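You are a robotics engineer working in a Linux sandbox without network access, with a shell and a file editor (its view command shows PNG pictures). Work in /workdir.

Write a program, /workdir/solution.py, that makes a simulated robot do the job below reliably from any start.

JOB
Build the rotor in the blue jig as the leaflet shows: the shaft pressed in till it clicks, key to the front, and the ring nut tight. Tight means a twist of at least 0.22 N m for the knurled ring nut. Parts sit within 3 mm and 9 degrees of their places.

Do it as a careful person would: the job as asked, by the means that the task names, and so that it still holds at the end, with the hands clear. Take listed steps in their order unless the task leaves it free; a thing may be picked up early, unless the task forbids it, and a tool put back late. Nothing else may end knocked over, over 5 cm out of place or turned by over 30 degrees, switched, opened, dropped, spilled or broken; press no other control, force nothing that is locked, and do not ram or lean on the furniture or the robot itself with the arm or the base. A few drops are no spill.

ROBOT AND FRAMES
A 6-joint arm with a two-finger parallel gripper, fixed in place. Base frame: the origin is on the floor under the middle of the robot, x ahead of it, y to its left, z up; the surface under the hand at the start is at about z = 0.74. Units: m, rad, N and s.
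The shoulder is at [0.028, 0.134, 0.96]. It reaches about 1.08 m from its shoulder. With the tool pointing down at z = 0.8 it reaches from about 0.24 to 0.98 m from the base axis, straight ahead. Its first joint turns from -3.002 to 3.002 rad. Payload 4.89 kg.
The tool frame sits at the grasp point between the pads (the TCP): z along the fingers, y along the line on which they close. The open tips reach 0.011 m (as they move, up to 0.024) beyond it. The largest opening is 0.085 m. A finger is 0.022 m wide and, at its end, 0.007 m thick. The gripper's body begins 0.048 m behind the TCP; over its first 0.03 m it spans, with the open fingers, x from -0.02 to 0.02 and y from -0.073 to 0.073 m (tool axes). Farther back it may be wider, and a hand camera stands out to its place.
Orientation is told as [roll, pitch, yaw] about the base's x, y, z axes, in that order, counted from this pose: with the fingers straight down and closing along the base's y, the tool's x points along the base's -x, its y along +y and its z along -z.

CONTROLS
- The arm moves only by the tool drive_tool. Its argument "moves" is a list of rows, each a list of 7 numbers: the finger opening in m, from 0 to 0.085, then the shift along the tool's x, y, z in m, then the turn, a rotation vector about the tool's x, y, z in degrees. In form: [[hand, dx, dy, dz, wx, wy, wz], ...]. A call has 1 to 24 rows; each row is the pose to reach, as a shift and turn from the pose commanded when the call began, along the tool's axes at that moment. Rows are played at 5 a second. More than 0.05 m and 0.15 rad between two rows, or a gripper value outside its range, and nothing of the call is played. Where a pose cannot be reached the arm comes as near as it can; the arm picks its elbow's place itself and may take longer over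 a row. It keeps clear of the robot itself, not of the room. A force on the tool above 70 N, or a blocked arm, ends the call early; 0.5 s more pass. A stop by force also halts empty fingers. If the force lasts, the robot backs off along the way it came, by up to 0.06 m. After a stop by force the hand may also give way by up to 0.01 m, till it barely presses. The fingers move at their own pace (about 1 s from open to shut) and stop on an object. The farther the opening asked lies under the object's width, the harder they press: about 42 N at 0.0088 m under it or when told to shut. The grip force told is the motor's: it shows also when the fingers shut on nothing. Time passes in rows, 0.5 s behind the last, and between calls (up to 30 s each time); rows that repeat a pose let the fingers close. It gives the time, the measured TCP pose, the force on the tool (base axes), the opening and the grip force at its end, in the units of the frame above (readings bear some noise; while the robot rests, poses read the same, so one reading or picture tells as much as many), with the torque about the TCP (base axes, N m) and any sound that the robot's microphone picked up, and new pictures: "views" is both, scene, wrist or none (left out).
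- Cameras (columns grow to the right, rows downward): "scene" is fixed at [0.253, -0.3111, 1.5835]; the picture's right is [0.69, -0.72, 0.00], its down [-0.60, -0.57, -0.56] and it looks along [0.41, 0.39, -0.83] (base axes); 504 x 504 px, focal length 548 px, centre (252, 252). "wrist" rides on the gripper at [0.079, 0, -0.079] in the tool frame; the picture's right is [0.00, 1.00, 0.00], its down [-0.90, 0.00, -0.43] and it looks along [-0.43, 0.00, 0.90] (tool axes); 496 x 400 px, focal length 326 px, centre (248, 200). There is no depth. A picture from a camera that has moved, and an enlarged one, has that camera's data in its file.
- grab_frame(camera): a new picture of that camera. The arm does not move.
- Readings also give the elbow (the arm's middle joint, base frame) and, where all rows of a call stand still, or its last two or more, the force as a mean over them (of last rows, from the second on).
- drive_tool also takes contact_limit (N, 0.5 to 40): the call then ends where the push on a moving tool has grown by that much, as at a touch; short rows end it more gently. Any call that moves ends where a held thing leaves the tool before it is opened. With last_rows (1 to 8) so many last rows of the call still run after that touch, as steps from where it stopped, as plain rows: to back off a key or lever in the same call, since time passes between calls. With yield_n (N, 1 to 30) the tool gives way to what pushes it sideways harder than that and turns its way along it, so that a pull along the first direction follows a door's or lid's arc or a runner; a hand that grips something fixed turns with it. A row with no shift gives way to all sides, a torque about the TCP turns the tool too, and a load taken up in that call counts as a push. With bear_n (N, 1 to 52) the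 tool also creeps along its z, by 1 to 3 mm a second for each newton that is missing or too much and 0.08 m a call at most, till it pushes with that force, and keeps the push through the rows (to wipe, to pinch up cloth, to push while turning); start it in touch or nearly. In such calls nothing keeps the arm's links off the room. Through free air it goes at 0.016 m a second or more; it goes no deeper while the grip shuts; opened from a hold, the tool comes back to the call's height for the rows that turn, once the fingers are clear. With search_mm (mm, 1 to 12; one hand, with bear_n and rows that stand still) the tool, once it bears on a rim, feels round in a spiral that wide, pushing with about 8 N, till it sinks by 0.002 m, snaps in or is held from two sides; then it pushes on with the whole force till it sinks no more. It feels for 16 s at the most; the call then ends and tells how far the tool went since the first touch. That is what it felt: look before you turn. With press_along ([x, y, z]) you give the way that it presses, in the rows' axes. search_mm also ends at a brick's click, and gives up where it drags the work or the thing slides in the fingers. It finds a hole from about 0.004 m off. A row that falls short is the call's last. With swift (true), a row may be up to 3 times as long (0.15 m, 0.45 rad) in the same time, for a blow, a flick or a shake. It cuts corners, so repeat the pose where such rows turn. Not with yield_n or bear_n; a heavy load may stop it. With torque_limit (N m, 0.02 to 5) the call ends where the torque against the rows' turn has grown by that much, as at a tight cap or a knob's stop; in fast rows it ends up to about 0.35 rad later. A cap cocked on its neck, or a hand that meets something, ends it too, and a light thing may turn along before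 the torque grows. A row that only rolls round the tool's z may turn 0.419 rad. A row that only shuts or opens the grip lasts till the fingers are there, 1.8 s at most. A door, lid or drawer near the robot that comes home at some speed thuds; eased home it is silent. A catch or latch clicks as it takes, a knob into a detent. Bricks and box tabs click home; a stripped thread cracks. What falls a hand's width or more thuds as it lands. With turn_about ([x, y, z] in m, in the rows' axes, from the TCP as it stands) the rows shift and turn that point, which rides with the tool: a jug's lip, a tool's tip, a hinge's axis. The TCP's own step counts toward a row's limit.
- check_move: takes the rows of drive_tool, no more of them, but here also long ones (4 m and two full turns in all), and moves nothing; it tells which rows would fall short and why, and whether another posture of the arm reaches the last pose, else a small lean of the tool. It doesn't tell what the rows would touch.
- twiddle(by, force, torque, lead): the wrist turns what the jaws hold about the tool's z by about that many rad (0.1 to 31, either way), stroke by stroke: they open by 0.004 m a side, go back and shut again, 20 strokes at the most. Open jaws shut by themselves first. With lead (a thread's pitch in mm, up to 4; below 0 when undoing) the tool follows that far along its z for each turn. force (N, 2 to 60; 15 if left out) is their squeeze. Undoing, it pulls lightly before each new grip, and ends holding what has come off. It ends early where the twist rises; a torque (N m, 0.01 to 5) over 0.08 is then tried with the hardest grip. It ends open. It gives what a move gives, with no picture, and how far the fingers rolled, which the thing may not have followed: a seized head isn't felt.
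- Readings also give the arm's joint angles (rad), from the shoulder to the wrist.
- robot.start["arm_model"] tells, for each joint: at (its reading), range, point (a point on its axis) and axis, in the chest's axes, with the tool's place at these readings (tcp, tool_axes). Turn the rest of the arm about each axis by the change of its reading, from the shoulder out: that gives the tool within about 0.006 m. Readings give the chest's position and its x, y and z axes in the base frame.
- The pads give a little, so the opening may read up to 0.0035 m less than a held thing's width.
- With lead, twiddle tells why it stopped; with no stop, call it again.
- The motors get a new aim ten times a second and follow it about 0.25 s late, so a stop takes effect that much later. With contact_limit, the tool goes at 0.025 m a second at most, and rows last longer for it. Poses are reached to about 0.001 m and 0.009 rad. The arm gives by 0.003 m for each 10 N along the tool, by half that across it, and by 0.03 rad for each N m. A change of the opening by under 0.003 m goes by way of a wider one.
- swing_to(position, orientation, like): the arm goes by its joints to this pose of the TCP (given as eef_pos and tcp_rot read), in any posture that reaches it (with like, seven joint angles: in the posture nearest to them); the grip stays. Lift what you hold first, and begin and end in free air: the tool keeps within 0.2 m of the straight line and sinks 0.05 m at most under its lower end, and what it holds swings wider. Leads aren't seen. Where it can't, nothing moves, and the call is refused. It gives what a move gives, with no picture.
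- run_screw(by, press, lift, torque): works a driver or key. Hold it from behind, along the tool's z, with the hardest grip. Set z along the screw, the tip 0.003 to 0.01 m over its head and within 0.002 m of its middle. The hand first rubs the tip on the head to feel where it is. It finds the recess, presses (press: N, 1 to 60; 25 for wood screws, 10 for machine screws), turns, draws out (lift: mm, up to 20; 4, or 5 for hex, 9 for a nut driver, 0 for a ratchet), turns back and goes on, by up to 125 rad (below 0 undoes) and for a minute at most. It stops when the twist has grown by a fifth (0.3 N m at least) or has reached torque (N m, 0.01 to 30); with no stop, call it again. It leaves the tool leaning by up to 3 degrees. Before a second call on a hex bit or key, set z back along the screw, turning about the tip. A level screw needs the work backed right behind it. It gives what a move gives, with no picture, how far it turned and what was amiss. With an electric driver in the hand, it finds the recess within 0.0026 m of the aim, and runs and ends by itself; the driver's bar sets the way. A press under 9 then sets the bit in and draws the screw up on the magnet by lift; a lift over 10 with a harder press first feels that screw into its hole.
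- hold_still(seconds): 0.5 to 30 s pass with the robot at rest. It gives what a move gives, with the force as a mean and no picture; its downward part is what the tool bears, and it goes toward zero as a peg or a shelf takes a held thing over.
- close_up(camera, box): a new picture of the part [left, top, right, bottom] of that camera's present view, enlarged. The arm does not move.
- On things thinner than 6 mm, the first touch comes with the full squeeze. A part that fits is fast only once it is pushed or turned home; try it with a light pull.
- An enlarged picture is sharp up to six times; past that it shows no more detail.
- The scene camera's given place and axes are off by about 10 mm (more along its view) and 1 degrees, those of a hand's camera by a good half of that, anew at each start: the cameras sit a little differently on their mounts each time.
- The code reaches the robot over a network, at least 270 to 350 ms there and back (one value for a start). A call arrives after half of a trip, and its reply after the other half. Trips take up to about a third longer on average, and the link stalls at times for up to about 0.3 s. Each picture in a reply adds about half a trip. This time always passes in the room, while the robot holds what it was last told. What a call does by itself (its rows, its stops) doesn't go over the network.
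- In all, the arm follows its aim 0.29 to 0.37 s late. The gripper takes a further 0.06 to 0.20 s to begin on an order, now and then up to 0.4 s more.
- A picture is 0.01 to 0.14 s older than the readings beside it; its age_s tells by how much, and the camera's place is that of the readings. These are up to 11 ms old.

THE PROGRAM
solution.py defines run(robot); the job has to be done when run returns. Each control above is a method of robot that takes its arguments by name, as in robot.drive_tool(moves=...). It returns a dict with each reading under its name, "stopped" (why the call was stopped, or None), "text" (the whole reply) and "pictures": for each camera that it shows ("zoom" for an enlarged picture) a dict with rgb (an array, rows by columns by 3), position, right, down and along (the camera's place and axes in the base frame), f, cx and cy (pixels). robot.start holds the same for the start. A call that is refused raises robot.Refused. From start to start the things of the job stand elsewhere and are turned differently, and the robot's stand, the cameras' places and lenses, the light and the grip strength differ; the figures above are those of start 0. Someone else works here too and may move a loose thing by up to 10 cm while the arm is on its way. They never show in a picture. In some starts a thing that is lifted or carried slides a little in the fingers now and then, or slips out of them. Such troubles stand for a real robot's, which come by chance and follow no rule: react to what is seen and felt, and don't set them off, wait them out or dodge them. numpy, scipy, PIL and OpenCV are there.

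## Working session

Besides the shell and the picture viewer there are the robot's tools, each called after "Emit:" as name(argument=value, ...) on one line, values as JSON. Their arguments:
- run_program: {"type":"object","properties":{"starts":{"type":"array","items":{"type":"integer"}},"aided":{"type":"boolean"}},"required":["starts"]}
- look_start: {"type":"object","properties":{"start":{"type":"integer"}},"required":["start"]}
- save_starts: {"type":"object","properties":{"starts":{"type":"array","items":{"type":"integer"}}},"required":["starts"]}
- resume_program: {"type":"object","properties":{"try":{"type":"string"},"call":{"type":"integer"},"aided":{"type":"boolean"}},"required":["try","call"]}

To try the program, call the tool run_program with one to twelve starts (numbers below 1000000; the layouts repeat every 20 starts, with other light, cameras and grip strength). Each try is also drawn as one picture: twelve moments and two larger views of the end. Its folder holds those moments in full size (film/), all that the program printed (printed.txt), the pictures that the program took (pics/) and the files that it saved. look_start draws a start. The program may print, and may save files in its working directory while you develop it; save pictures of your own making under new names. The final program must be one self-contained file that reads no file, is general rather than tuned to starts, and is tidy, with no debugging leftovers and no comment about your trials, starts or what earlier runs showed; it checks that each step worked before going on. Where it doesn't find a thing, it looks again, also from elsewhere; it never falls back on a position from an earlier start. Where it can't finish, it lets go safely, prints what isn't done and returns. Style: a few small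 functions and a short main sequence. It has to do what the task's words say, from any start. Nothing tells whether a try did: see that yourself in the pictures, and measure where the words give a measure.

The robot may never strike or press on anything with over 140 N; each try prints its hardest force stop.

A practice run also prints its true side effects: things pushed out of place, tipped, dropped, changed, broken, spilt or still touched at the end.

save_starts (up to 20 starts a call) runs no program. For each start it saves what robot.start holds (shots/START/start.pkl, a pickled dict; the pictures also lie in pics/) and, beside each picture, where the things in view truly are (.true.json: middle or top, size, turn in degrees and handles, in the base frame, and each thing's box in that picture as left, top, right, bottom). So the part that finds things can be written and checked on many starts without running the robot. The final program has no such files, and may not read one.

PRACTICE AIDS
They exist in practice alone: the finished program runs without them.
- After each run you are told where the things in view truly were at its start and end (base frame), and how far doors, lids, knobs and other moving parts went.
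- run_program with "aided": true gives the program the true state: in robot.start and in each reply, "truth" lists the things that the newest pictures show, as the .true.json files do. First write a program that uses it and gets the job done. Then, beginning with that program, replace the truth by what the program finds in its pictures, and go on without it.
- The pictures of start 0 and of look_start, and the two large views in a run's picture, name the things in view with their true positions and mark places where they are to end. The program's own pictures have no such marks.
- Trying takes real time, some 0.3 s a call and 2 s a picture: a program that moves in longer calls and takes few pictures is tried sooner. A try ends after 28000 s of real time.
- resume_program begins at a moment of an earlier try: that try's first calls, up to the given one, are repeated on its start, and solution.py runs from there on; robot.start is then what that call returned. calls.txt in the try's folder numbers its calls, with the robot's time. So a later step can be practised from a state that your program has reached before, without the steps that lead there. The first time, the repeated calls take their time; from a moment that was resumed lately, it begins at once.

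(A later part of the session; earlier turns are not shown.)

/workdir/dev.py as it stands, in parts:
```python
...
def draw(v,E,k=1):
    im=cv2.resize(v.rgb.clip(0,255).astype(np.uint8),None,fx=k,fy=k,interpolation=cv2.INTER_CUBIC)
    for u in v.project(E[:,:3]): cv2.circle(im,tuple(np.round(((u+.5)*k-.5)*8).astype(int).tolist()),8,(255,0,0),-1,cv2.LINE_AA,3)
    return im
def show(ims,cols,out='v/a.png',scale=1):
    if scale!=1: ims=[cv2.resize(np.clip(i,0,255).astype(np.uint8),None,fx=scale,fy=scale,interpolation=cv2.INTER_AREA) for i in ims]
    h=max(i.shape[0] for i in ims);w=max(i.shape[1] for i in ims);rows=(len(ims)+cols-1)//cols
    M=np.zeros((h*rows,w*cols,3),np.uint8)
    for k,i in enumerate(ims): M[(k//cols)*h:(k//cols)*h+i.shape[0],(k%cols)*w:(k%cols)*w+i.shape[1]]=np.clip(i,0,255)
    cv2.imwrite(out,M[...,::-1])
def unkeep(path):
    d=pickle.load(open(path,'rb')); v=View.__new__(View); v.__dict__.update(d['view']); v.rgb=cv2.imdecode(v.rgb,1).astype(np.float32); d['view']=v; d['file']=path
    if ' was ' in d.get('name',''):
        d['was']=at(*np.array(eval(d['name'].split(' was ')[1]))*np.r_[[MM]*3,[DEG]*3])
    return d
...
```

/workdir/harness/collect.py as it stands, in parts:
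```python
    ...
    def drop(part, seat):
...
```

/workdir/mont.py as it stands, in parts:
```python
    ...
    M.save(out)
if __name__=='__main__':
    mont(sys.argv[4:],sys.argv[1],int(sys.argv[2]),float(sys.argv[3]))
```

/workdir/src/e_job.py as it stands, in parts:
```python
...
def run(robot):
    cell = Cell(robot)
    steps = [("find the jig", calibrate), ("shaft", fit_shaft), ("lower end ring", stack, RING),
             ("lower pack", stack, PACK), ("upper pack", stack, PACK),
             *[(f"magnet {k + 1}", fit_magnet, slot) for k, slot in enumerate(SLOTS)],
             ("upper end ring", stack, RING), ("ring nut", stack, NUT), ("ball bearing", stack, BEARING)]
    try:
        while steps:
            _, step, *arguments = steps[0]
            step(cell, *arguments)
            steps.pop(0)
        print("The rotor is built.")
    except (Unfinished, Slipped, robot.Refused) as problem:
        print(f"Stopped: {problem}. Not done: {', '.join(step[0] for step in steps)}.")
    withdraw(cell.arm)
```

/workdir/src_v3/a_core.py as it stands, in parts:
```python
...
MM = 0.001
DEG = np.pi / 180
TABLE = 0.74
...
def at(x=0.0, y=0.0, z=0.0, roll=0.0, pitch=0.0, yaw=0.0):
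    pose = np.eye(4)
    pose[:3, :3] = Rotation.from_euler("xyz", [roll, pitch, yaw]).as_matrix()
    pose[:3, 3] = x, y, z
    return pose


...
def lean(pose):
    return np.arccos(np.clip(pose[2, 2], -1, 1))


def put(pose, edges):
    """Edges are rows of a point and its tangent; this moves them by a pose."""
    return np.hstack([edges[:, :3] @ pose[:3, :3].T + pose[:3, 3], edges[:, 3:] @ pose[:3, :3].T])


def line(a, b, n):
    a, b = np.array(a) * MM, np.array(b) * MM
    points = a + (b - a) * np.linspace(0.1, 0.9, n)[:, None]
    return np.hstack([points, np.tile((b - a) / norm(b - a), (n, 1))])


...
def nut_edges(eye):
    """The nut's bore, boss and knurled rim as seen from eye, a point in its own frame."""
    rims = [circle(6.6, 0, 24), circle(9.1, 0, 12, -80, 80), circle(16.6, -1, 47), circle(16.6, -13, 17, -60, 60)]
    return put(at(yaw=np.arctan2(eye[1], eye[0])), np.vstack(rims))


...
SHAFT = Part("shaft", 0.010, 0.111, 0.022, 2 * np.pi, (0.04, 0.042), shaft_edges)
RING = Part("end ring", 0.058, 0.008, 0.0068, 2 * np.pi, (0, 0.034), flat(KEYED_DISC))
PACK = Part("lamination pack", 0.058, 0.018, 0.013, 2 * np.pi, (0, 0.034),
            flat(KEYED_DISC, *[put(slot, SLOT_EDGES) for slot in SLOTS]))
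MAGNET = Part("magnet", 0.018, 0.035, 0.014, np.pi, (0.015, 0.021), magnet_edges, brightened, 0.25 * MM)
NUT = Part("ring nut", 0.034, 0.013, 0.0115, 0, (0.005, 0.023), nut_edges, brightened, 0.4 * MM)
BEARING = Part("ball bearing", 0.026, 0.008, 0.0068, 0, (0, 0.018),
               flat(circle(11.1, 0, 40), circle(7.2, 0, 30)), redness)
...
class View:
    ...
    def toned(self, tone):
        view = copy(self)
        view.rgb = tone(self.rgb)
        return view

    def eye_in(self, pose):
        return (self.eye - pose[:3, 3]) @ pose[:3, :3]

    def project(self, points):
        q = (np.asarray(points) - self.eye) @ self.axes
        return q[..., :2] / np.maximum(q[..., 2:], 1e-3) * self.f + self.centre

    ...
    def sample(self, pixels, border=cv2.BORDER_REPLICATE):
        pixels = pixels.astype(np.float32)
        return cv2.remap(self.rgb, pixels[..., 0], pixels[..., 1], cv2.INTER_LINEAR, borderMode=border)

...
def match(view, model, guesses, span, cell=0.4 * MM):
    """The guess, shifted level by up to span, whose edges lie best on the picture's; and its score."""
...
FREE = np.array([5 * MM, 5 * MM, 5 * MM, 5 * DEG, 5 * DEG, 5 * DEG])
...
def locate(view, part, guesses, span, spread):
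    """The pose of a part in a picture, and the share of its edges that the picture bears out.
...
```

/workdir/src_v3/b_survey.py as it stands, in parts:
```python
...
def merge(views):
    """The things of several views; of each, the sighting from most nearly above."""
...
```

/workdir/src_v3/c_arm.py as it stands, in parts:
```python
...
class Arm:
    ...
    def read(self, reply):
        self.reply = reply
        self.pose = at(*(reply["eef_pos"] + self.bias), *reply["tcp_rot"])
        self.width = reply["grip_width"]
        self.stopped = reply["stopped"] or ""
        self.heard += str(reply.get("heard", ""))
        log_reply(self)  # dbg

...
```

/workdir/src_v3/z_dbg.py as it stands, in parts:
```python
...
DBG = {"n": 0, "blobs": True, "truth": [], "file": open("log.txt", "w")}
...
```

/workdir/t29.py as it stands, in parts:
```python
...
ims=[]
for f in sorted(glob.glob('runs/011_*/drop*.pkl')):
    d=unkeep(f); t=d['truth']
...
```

View /workdir/v/a.png

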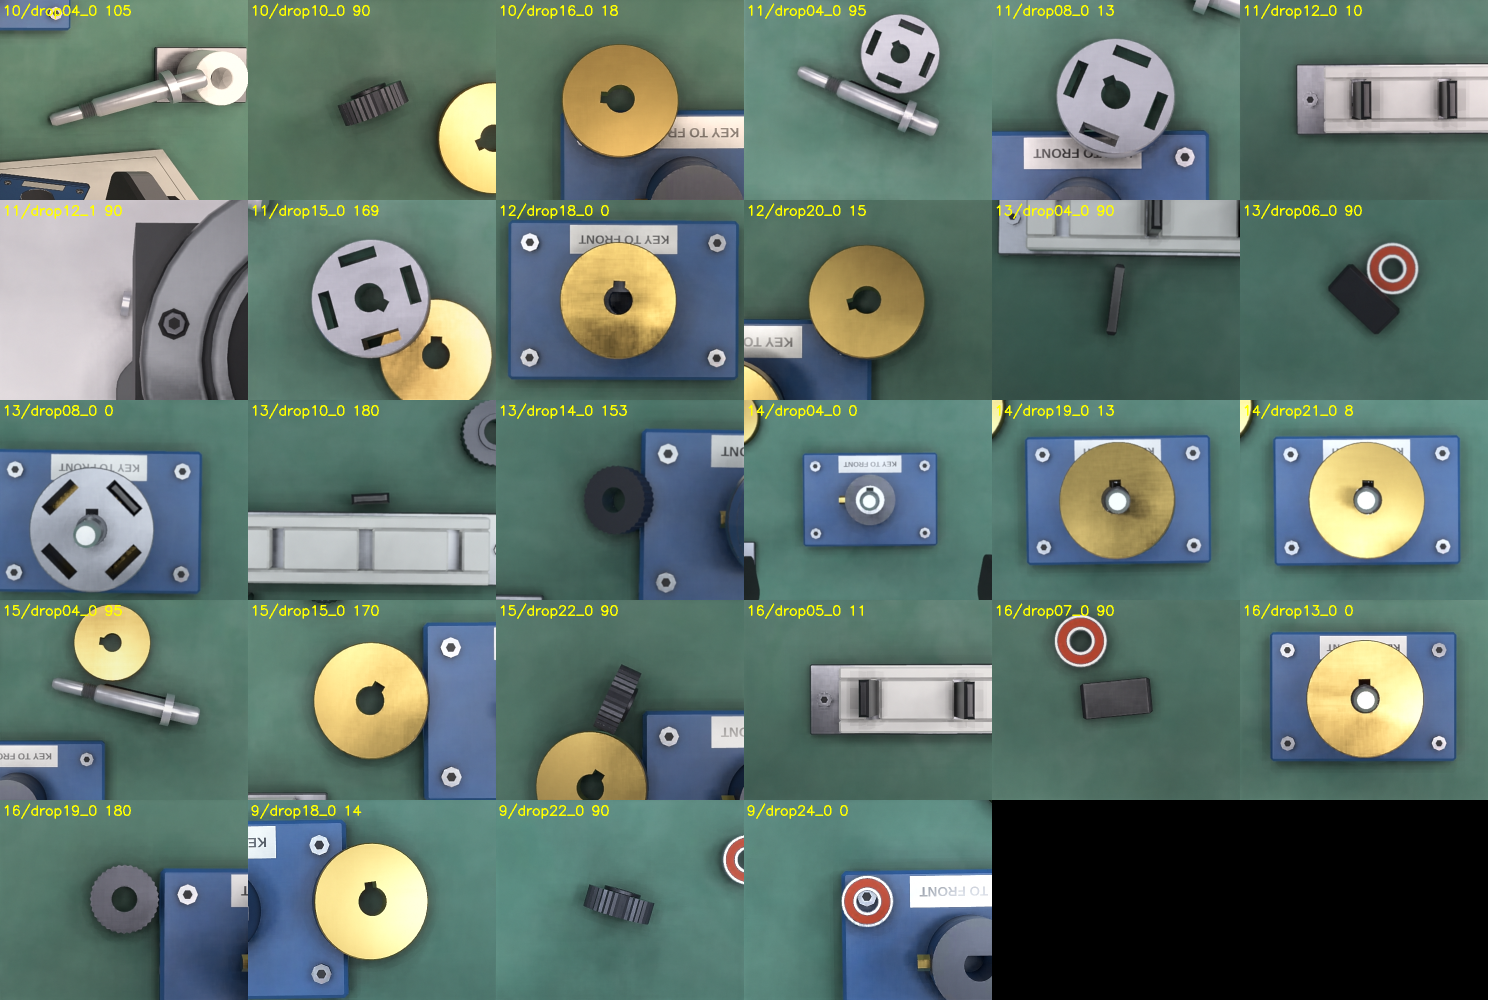

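```bash
cd /workdir; cat > t30.py <<'E'
from dev import *
ims=[]
def planimg(f,z,cells=400,cell=0.17*MM,rot=None):
    d=unkeep(f); v=d['view']; t=d['truth']; c=np.array(t['centre']); c[2]=z
    x,y=np.meshgrid(np.arange(-cells,cells+1)*cell,np.arange(-130,131)*cell)
    a=np.radians(rot if rot is not None else t['yaw'])
    P=np.dstack([x*np.cos(a)-y*np.sin(a),x*np.sin(a)+y*np.cos(a),0*x])+c
    im=np.ascontiguousarray(v.sample(v.project(P)).clip(0,255).astype(np.uint8))
    for k in range(-60,61,10): 
        u=int(cells+k*MM/cell); cv2.line(im,(u,0),(u,12),(255,0,0),1); cv2.putText(im,str(k),(u-10,25),0,0.4,(255,255,0),1)
    print(f,t)
    return im
ims.append(planimg('runs/011_start11/drop04_0.pkl',0.749,rot=-18-90))
ims.append(planimg('runs/011_start15/drop04_0.pkl',0.749,rot=-8-90))
ims.append(planimg('runs/011_start10/drop10_0.pkl',0.757,cell=0.17*MM))
ims.append(planimg('runs/011_start9/drop22_0.pkl',0.757))
for f in ['runs/011_start16/drop19_0.pkl','runs/011_start16/drop15_0.pkl','runs/011_start9/drop10_0.pkl','runs/011_start11/drop10_0.pkl']:
    im=planimg(f,0.753); ims.append((16*np.sqrt(im.astype(float))))
show(ims,2)
E
python3 t30.py
```

```text
runs/011_start11/drop04_0.pkl {'name': 'rotor shaft', 'centre': [0.551, 0.024, 0.749], 'size': [0.024, 0.024, 0.111], 'yaw': -18.0, 'tilt': 95, 'foot_top_z': [0.728, 0.771]}
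runs/011_start15/drop04_0.pkl {'name': 'rotor shaft', 'centre': [0.654, 0.12, 0.749], 'size': [0.024, 0.024, 0.111], 'yaw': -8.0, 'tilt': 95, 'foot_top_z': [0.728, 0.771]}
runs/011_start10/drop10_0.pkl {'name': 'knurled ring nut', 'centre': [0.627, -0.059, 0.757], 'size': [0.034, 0.034, 0.013], 'yaw': -68.0, 'tilt': 90, 'foot_top_z': [0.733, 0.781]}
runs/011_start9/drop22_0.pkl {'name': 'knurled ring nut', 'centre': [0.604, -0.16, 0.757], 'size': [0.034, 0.034, 0.013], 'yaw': 73.0, 'tilt': 90, 'foot_top_z': [0.737, 0.777]}
runs/011_start16/drop19_0.pkl {'name': 'knurled ring nut', 'centre': [0.65, -0.043, 0.746], 'size': [0.034, 0.034, 0.013], 'yaw': 0.0, 'tilt': 180, 'foot_top_z': [0.74, 0.753]}
runs/011_start16/drop15_0.pkl {'name': 'knurled ring nut', 'centre': [0.637, -0.093, 0.746], 'size': [0.034, 0.034, 0.013], 'yaw': 80.0, 'tilt': 0, 'foot_top_z': [0.74, 0.753]}
runs/011_start9/drop10_0.pkl {'name': 'knurled ring nut', 'centre': [0.618, -0.172, 0.746], 'size': [0.034, 0.034, 0.013], 'yaw': 66.0, 'tilt': 0, 'foot_top_z': [0.74, 0.753]}
runs/011_start11/drop10_0.pkl {'name': 'knurled ring nut', 'centre': [0.671, -0.168, 0.746], 'size': [0.034, 0.034, 0.013], 'yaw': 33.0, 'tilt': 0, 'foot_top_z': [0.74, 0.753]}
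```

View /workdir/v/a.png

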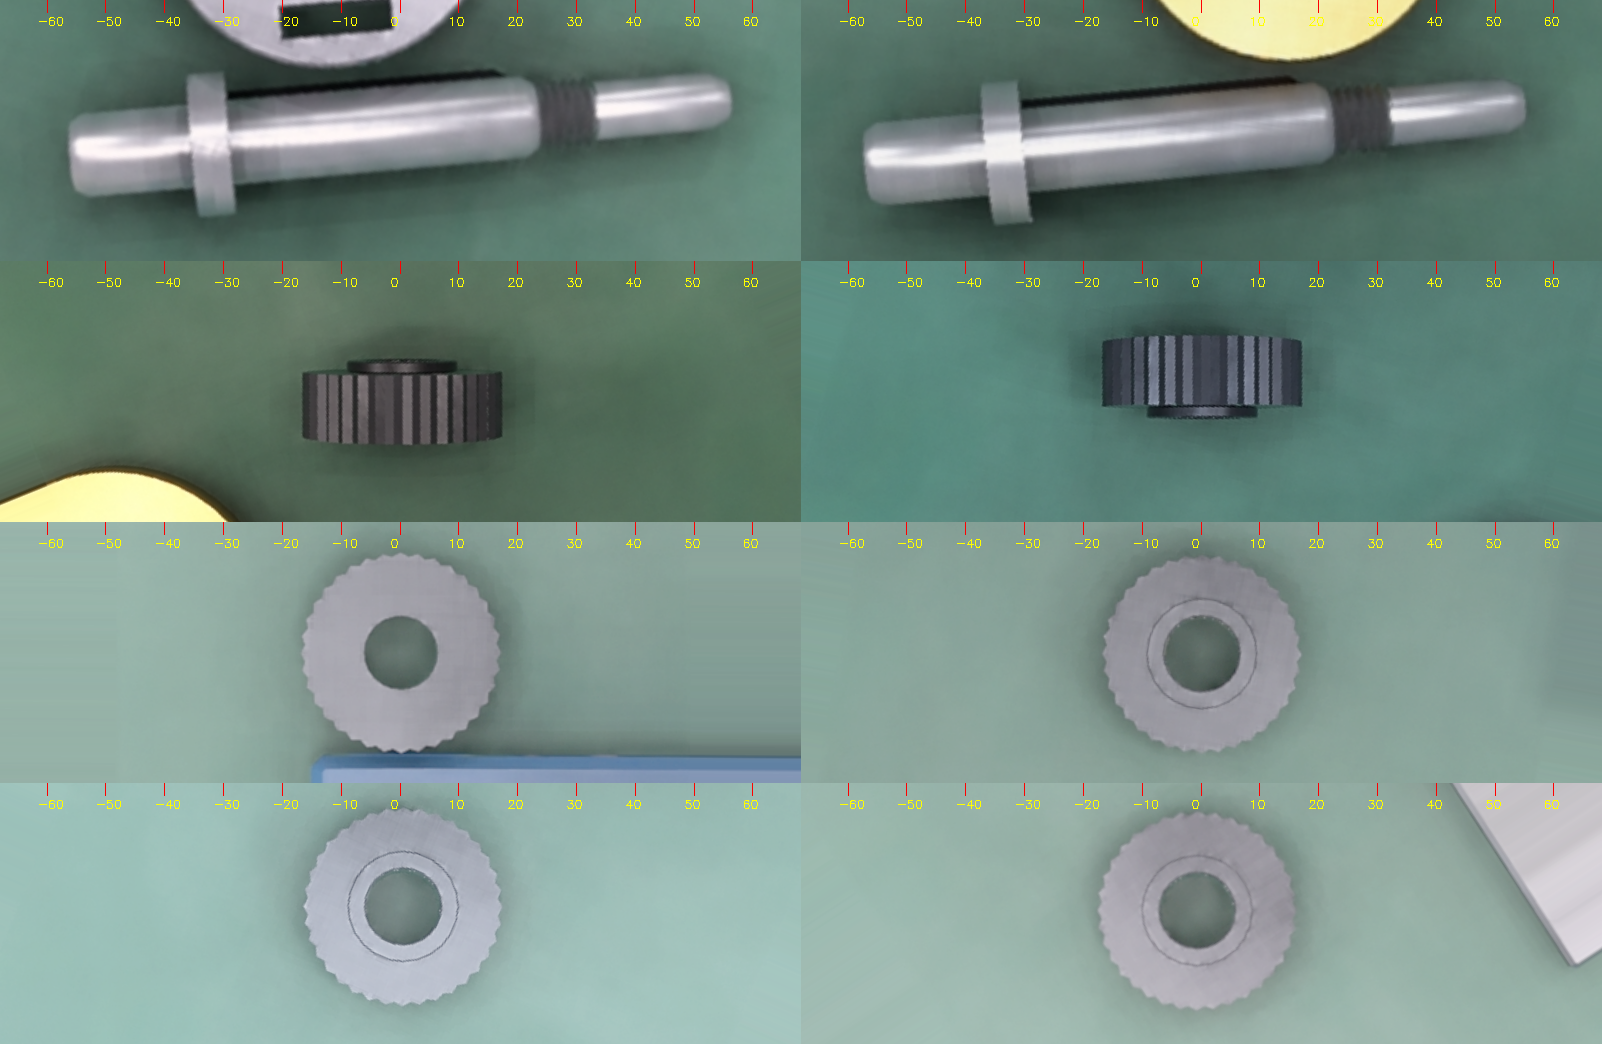

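```bash
cd /workdir; cat > t31.py <<'E'
from dev import *
import re
def hull_edges(corners):
    corners=np.array(corners,float)
    def edges(eye):
        toward = Rotation.align_vectors([[0, 0, 1]], [eye / MM - corners.mean(0)])[0].apply(corners - eye / MM)
        hull = corners[cv2.convexHull((toward[:, :2] / toward[:, 2:]).astype(np.float32), returnPoints=False).ravel()]
        return np.vstack([line(a, b, int(norm(a - b))) for a, b in zip(hull, np.roll(hull, 1, axis=0))])
    return edges
def posed(edges,pose):
    return lambda eye: put(pose, edges((inv(pose)@np.r_[eye,1])[:3]))
prof=[(3.6,0),(5,-3),(5,-22),(5.6,-32),(7,-34),(7,-85),(12,-85),(12,-91),(7,-91),(7,-110)]
pts=[(0,r,z) for r,z in prof]; pts=pts+[(0,-r,z) for _,r,z in pts[::-1]]+pts[:1]
def shaft_side(eye):
    return put(at(yaw=np.arctan2(eye[1],eye[0])),np.vstack([line(a,b,1+int(norm(np.subtract(a,b))/2.5)) for a,b in zip(pts,pts[1:])]))
LS=SHAFT._replace(name='lying shaft',width=0.014,height=0.016,frame=(0,0.06),edges=posed(shaft_side,at(z=-0.007,pitch=95*DEG)@at(z=0.0555)))
FM=MAGNET._replace(name='flat magnet',height=0.005,edges=posed(magnet_edges,at(0.0175,0,-0.0025,pitch=90*DEG)))
EM=MAGNET._replace(name='edge magnet',height=0.018,edges=posed(magnet_edges,at(0.0175,0,-0.009,roll=90*DEG)@at(pitch=90*DEG)))
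UM=MAGNET._replace(name='end magnet',edges=posed(magnet_edges,at(yaw=90*DEG)))
knurl=hull_edges([(17*np.cos(a),y,17*np.sin(a)-17) for a in np.arange(16)*np.pi/8 for y in (-5.5,5.5)])
RN=NUT._replace(name='rim nut',height=0.034,period=2*np.pi,edges=lambda eye: np.vstack([knurl(eye),line((-9,7.5,-17),(9,7.5,-17),14)]))
FALLEN={SHAFT.name:[LS],MAGNET.name:[FM,EM,UM],NUT.name:[NUT,RN],RING.name:[RING],PACK.name:[PACK],BEARING.name:[BEARING]}
def drops():
    for f in sorted(glob.glob('runs/011_*/drop*.pkl')):
        d=unkeep(f)
        key={'shaft':'shaft','end ring':'end ring','lamination pack':'pack','magnet':'magnet','ring nut':'nut','ball bearing':'bearing'}[d['part']]
        if key not in d['truth']['name'] or d['truth']['centre'][2]<0.7: continue
        n=re.search(r'drop(\d+)',f).group(1)
        d['views']=[unkeep(f[:f.index('drop')]+f'survey{n}_{k}.pkl')['view'] for k in range(3)]
        txt=open(f[:f.index('drop')]+'log.txt').read()
        d['jig']=np.array(eval(re.search(r' jig (\[.*?\]) rms',txt).group(1))[:2])*MM
        yield d
def candidates(name,views,things):
    pts=np.vstack([t.points for t in things if t.kind!='wall'])[:,:2]
    out=[]
    for tile in np.unique(np.round(pts/0.05),axis=0)*0.05:
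        view=min(views,key=lambda v:norm(v.eye[:2]-tile))
        for shape in FALLEN[name]:
            step=(5 if shape is LS else 10)*DEG
            g=[at(*tile,TABLE+shape.height+0.003,yaw=a) for a in np.arange(0,shape.period+DEG,step)]
            pose,score=match(view.toned(shape.tone),shape.edges,g,0.027,MM)
            out.append((score,shape,pose))
    out.sort(key=lambda c:-c[0])
    return out
if __name__=='__main__':
    DBG['blobs']=False
    seen={}
    for d in drops():
        t=d['truth']; c=np.array(t['centre'])
        if t['tilt'] in (0,180) and t['foot_top_z'][0]<0.7405 and d['part'] not in ('magnet',):
            seen[d['part']]=seen.get(d['part'],0)+1
            if seen[d['part']]>2: continue
        t0=time.time()
        cs=candidates(d['part'],d['views'],merge(d['views']))
        tr=[np.array(x['centre'][:2]) for v in d['views'] for x in v.truth if x['name']==t['name']]
        hit=[k for k,cc in enumerate(cs) if norm(cc[2][:2,3]-c[:2])<0.012]
        false=[cc for cc in cs if min(norm(cc[2][:2,3]-p) for p in tr)>0.02]
        k=hit[0] if hit else -1
        print(d['file'][14:],d['part'],t['tilt'],'z%.3f'%c[2],'rank',k,cs[k][1].name,'%.2f'%cs[k][0],'err',((cs[k][2][:2,3]-c[:2])*1000).round(0),'false',[(f[1].name[:4],round(f[0],2),((f[2][:2,3]-d['jig'])*1000).round().astype(int).tolist()) for f in false[:2]],'%.0fs'%(time.time()-t0),flush=True)
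E
timeout 570 python3 t31.py
```

```text
10/drop04_0.pkl shaft 105 z0.758 rank 0 lying shaft 0.60 err [3. 0.] false [('lyin', np.float64(0.52), [47, -173]), ('lyin', np.float64(0.52), [47, -258])] 11s
10/drop06_0.pkl end ring 0 z0.744 rank 0 end ring 0.85 err [2. 0.] false [('end ', np.float64(0.82), [-143, 126]), ('end ', np.float64(0.53), [1, -1])] 2s
10/drop08_0.pkl lamination pack 0 z0.749 rank 1 lamination pack 0.63 err [ 2. -1.] false [('lami', np.float64(0.53), [-81, -85]), ('lami', np.float64(0.5), [-47, 153])] 4s
10/drop10_0.pkl ring nut 90 z0.757 rank 1 rim nut 0.68 err [4. 1.] false [('rim ', np.float64(0.7), [58, -121]), ('rim ', np.float64(0.6), [-33, -13])] 5s
10/drop14_0.pkl lamination pack 0 z0.749 rank 0 lamination pack 0.82 err [2. 0.] false [('lami', np.float64(0.52), [-81, -83]), ('lami', np.float64(0.52), [-48, 155])] 3s
10/drop16_0.pkl end ring 18 z0.753 rank 2 end ring 0.79 err [-2.  0.] false [('end ', np.float64(0.82), [-168, 125]), ('end ', np.float64(0.53), [1, 0])] 2s
10/drop18_0.pkl end ring 0 z0.744 rank 0 end ring 0.85 err [1. 0.] false [('end ', np.float64(0.84), [-44, 381]), ('end ', np.float64(0.83), [-167, 120])] 2s
10/drop26_0.pkl ball bearing 0 z0.744 rank 0 ball bearing 0.82 err [0. 1.] false [('ball', np.float64(0.43), [-53, 147]), ('ball', np.float64(0.42), [-54, 147])] 1s
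11/drop04_0.pkl shaft 95 z0.749 rank 0 lying shaft 0.65 err [-1. -1.] false [('lyin', np.float64(0.51), [47, -165]), ('lyin', np.float64(0.51), [47, -166])] 8s
11/drop08_0.pkl lamination pack 13 z0.755 rank 2 lamination pack 0.69 err [-3.  0.] false [('lami', np.float64(0.51), [-27, 172]), ('lami', np.float64(0.47), [-106, -141])] 3s
11/drop10_0.pkl ring nut 0 z0.746 rank 2 ring nut 0.63 err [ 0. -1.] false [('rim ', np.float64(0.69), [60, -117]), ('rim ', np.float64(0.67), [60, -121])] 5s
11/drop15_0.pkl lamination pack 169 z0.754 rank 0 lamination pack 0.71 err [-2. -2.] false [('lami', np.float64(0.49), [-106, -141]), ('lami', np.float64(0.49), [-106, -141])] 3s
11/drop25_0.pkl ring nut 0 z0.746 rank 2 ring nut 0.62 err [ 0. -0.] false [('rim ', np.float64(0.68), [60, -120]), ('rim ', np.float64(0.67), [60, -116])] 5s
12/drop14_0.pkl ball bearing 180 z0.744 rank 0 ball bearing 0.80 err [ 2. -1.] false [('ball', np.float64(0.38), [-172, 170]), ('ball', np.float64(0.38), [139, 71])] 1s
12/drop18_0.pkl end ring 0 z0.782 rank 3 end ring 0.62 err [-1.  3.] false [('end ', np.float64(0.81), [137, 294]), ('end ', np.float64(0.8), [156, -125])] 2s
12/drop20_0.pkl end ring 15 z0.752 rank 2 end ring 0.68 err [0. 0.] false [('end ', np.float64(0.82), [137, 294]), ('end ', np.float64(0.8), [156, -125])] 2s
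13/drop04_0.pkl magnet 90 z0.749 rank 22 edge magnet 0.54 err [-4. -4.] false [('flat', np.float64(0.7), [60, -123]), ('end ', np.float64(0.64), [-5, 3])] 4s
13/drop06_0.pkl magnet 90 z0.746 rank 3 flat magnet 0.71 err [ 0. -1.] false [('end ', np.float64(0.71), [15, 21]), ('flat', np.float64(0.7), [60, -124])] 4s
13/drop08_0.pkl magnet 0 z0.810 rank -1 flat magnet 0.24 err [-113. -239.] false [('flat', np.float64(0.7), [60, -123]), ('end ', np.float64(0.69), [14, 22])] 5s
13/drop10_0.pkl magnet 180 z0.757 rank 2 end magnet 0.69 err [ 1. -2.] false [('flat', np.float64(0.73), [60, -123]), ('end ', np.float64(0.64), [15, 23])] 4s
13/drop14_0.pkl ring nut 153 z0.752 rank 4 ring nut 0.57 err [ 1. -1.] false [('rim ', np.float64(0.68), [-107, -302]), ('rim ', np.float64(0.66), [-110, -302])] 3s
14/drop04_0.pkl shaft 0 z0.815 rank -1 lying shaft 0.19 err [ -78. -218.] false [('lyin', np.float64(0.52), [48, -166]), ('lyin', np.float64(0.52), [45, -260])] 8s
14/drop19_0.pkl end ring 13 z0.834 rank -1 end ring 0.27 err [ 93. 199.] false [('end ', np.float64(0.79), [14, 235]), ('end ', np.float64(0.79), [14, 235])] 2s
15/drop04_0.pkl shaft 95 z0.749 rank 0 lying shaft 0.66 err [2. 0.] false [('lyin', np.float64(0.53), [47, -165]), ('lyin', np.float64(0.52), [46, -166])] 8s
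15/drop15_0.pkl end ring 170 z0.749 rank 2 end ring 0.82 err [ 1. -1.] false [('end ', np.float64(0.83), [-105, 149]), ('end ', np.float64(0.83), [-105, 149])] 2s
15/drop22_0.pkl ring nut 90 z0.757 rank 9 rim nut 0.50 err [ 1. -0.] false [('rim ', np.float64(0.69), [59, -120]), ('rim ', np.float64(0.63), [-32, -10])] 4s
16/drop05_0.pkl magnet 11 z0.761 rank 11 end magnet 0.64 err [1. 0.] false [('flat', np.float64(0.73), [61, -122]), ('end ', np.float64(0.73), [-20, -11])] 4s
16/drop07_0.pkl magnet 90 z0.742 rank 2 flat magnet 0.75 err [ 1. -2.] false [('end ', np.float64(0.72), [16, 23]), ('flat', np.float64(0.72), [61, -122])] 4s
16/drop13_0.pkl end ring 0 z0.832 rank 1 end ring 0.48 err [2. 3.] false [('end ', np.float64(0.52), [83, 167]), ('end ', np.float64(0.47), [59, -144])] 1s
9/drop18_0.pkl end ring 14 z0.751 rank 0 end ring 0.85 err [1. 1.] false [('end ', np.float64(0.83), [-161, -89]), ('end ', np.float64(0.8), [225, 340])] 2s
9/drop22_0.pkl ring nut 90 z0.757 rank 19 rim nut 0.46 err [ 4. -0.] false [('rim ', np.float64(0.71), [60, -121]), ('rim ', np.float64(0.62), [-32, -14])] 4s
9/drop24_0.pkl ball bearing 0 z0.754 rank 0 ball bearing 0.85 err [ 1. -1.] false [('ball', np.float64(0.4), [100, 144]), ('ball', np.float64(0.39), [-21, -144])] 1s
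```

```bash
cd /workdir; sed -i 's/circle(16.6, -1, 47)/circle(16.6, -2, 47)/' src/a_core.py; cat > t32.py <<'E'
from t31 import *
DBG['blobs']=False
def darkness(view,shape,pose):
    e=put(pose,shape.edges(view.eye_in(pose)))[:,:3]
    inner=0.65*e+0.35*e.mean(0)
    return np.median(view.sample(view.project(inner)[None]).max(2))/np.median(view.rgb[...,1])
ims=[];seen={}
for d in drops():
    t=d['truth']; c=np.array(t['centre']); v=d['view']
    if t['tilt'] in (0,180) and t['foot_top_z'][0]<0.7405 and d['part'] not in ('magnet',):
        seen[d['part'],t['tilt']]=seen.get((d['part'],t['tilt']),0)+1
        if seen[d['part'],t['tilt']]>1: continue
    res=[]
    t0=time.time()
    for shape in FALLEN[d['part']]:
        g=[at(*(c[:2]+(0.003,-0.002)),TABLE+shape.height+z,yaw=a) for z in (0,0.01,0.02) for a in np.arange(0,shape.period+DEG,4*DEG)]
        sh=shape._replace(slop=0.6*MM)
        pose,share=locate(v,sh,g,0.012,FREE)
        _,score=match(v.toned(shape.tone),shape.edges,[pose],MM)
        res.append((share,score,shape,pose))
    res.sort(key=lambda r:-r[0]*r[1])
    share,score,shape,pose=res[0]
    print(d['file'][14:],t['tilt'],'z%.3f'%c[2],'|',shape.name,'sh %.2f sc %.2f'%(share,score),'dark %.2f'%darkness(v,shape,pose),'err',((pose[:3,3]-c-(0,0,shape.height/2))*1000).round(1),'lean %.0f'%(lean(pose)/DEG),[(r[2].name[:4],round(float(r[0]),2),round(float(r[1]),2)) for r in res[1:]],'%.1fs'%(time.time()-t0),flush=True)
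    ims.append(draw(v,put(pose,shape.edges(v.eye_in(pose)))))
show(ims,6,scale=0.5)
E
timeout 570 python3 t32.py
```

```text
10/drop04_0.pkl 105 z0.758 | lying shaft sh 0.85 sc 0.69 dark 1.00 err [-0.6 -1.1  3.2] lean 10 [] 1.0s
10/drop06_0.pkl 0 z0.744 | end ring sh 1.00 sc 0.92 dark 1.94 err [ 0.9 -0.6  1.3] lean 0 [] 0.3s
10/drop08_0.pkl 0 z0.749 | lamination pack sh 1.00 sc 0.90 dark 1.53 err [ 0.5 -0.4  0.9] lean 0 [] 0.4s
10/drop10_0.pkl 90 z0.757 | rim nut sh 0.99 sc 0.54 dark 0.64 err [ 2.4 -0.2 -1.4] lean 3 [('ring', 0.43, 0.31)] 0.8s
10/drop16_0.pkl 18 z0.753 | end ring sh 1.00 sc 0.88 dark 1.39 err [-0.8 -0.2  0.3] lean 17 [] 0.3s
10/drop26_0.pkl 0 z0.744 | ball bearing sh 1.00 sc 0.88 dark 1.32 err [0.9 1.5 0.9] lean 0 [] 0.1s
11/drop04_0.pkl 95 z0.749 | lying shaft sh 0.90 sc 0.76 dark 1.02 err [-0.6 -0.2  0.6] lean 1 [] 0.9s
11/drop08_0.pkl 13 z0.755 | lamination pack sh 0.97 sc 0.89 dark 1.52 err [-2.  -0.   0.9] lean 13 [] 0.5s
11/drop10_0.pkl 0 z0.746 | ring nut sh 1.00 sc 0.63 dark 0.84 err [-0.3 -0.9  1. ] lean 2 [('rim ', 0.56, 0.34)] 0.8s
11/drop15_0.pkl 169 z0.754 | lamination pack sh 0.96 sc 0.88 dark 1.50 err [-1.4 -1.4  1.1] lean 11 [] 0.4s
11/drop17_0.pkl 180 z0.744 | end ring sh 1.00 sc 0.89 dark 1.27 err [-1.  -0.8  1.6] lean 0 [] 0.3s
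12/drop14_0.pkl 180 z0.744 | ball bearing sh 1.00 sc 0.89 dark 1.32 err [ 1.1 -0.2  1.3] lean 0 [] 0.1s
12/drop18_0.pkl 0 z0.782 | end ring sh 1.00 sc 0.89 dark 1.23 err [ 0.4 -0.2  1.1] lean 1 [] 0.3s
12/drop20_0.pkl 15 z0.752 | end ring sh 1.00 sc 0.89 dark 1.31 err [ 0.2 -0.5  0.5] lean 15 [] 0.3s
13/drop04_0.pkl 90 z0.749 | edge magnet sh 0.97 sc 0.57 dark 0.77 err [ -0.    0.2 -29.1] lean 2 [('end ', 0.93, 0.33), ('flat', 0.45, 0.38)] 0.8s
13/drop06_0.pkl 90 z0.746 | flat magnet sh 0.94 sc 0.72 dark 0.39 err [ 0.3 -0.4 -1.6] lean 7 [('edge', 0.76, 0.2), ('end ', 0.61, 0.16)] 0.8s
13/drop08_0.pkl 0 z0.810 | end magnet sh 1.00 sc 0.91 dark 0.37 err [-0.2 -0.7  2.1] lean 2 [('edge', 0.64, 0.61), ('flat', 0.46, 0.33)] 0.8s
13/drop10_0.pkl 180 z0.757 | end magnet sh 0.87 sc 0.40 dark 0.39 err [ 4.1 -1.8 19.2] lean 1 [('edge', 0.58, 0.48), ('flat', 0.53, 0.39)] 0.7s
13/drop14_0.pkl 153 z0.752 | ring nut sh 0.60 sc 0.43 dark 0.56 err [  0.2  -3.1 -18.3] lean 6 [('rim ', 0.39, 0.3)] 0.8s
14/drop04_0.pkl 0 z0.815 | lying shaft sh 0.25 sc 0.27 dark 1.00 err [  4.9 -15.8 -53.9] lean 4 [] 0.8s
14/drop19_0.pkl 13 z0.834 | end ring sh 0.29 sc 0.39 dark 1.29 err [ -0.7   0.8 -70.8] lean 3 [] 0.3s
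15/drop04_0.pkl 95 z0.749 | lying shaft sh 0.89 sc 0.74 dark 1.08 err [ 0.7  0.7 -2.2] lean 1 [] 0.8s
15/drop15_0.pkl 170 z0.749 | end ring sh 0.97 sc 0.91 dark 1.56 err [ 0.9 -0.9  1.5] lean 10 [] 0.3s
15/drop22_0.pkl 90 z0.757 | rim nut sh 0.92 sc 0.54 dark 0.56 err [-1.6  0.1  2.5] lean 8 [('ring', 0.37, 0.33)] 0.7s
16/drop05_0.pkl 11 z0.761 | end magnet sh 1.00 sc 0.85 dark 0.40 err [-0.4 -2.5 -3.9] lean 1 [('edge', 0.88, 0.61), ('flat', 0.84, 0.56)] 0.9s
16/drop07_0.pkl 90 z0.742 | flat magnet sh 0.98 sc 0.68 dark 0.69 err [ -0.2   0.9 -14.2] lean 2 [('edge', 0.58, 0.35), ('end ', 0.52, 0.22)] 0.8s
16/drop13_0.pkl 0 z0.832 | end ring sh 0.39 sc 0.34 dark 2.17 err [  1.7   3.5 -65.6] lean 1 [] 0.3s
16/drop19_0.pkl 180 z0.746 | ring nut sh 0.83 sc 0.64 dark 1.02 err [0.2 0.2 3.1] lean 3 [('rim ', 0.48, 0.4)] 0.8s
9/drop18_0.pkl 14 z0.751 | end ring sh 1.00 sc 0.92 dark 2.04 err [1.4 0.5 0.7] lean 14 [] 0.3s
9/drop22_0.pkl 90 z0.757 | rim nut sh 0.99 sc 0.58 dark 0.79 err [ 2.8 -0.5 -1. ] lean 1 [('ring', 0.34, 0.29)] 0.7s
9/drop24_0.pkl 0 z0.754 | ball bearing sh 1.00 sc 0.89 dark 1.24 err [ 1.2 -0.3  1.2] lean 0 [] 0.1s
```

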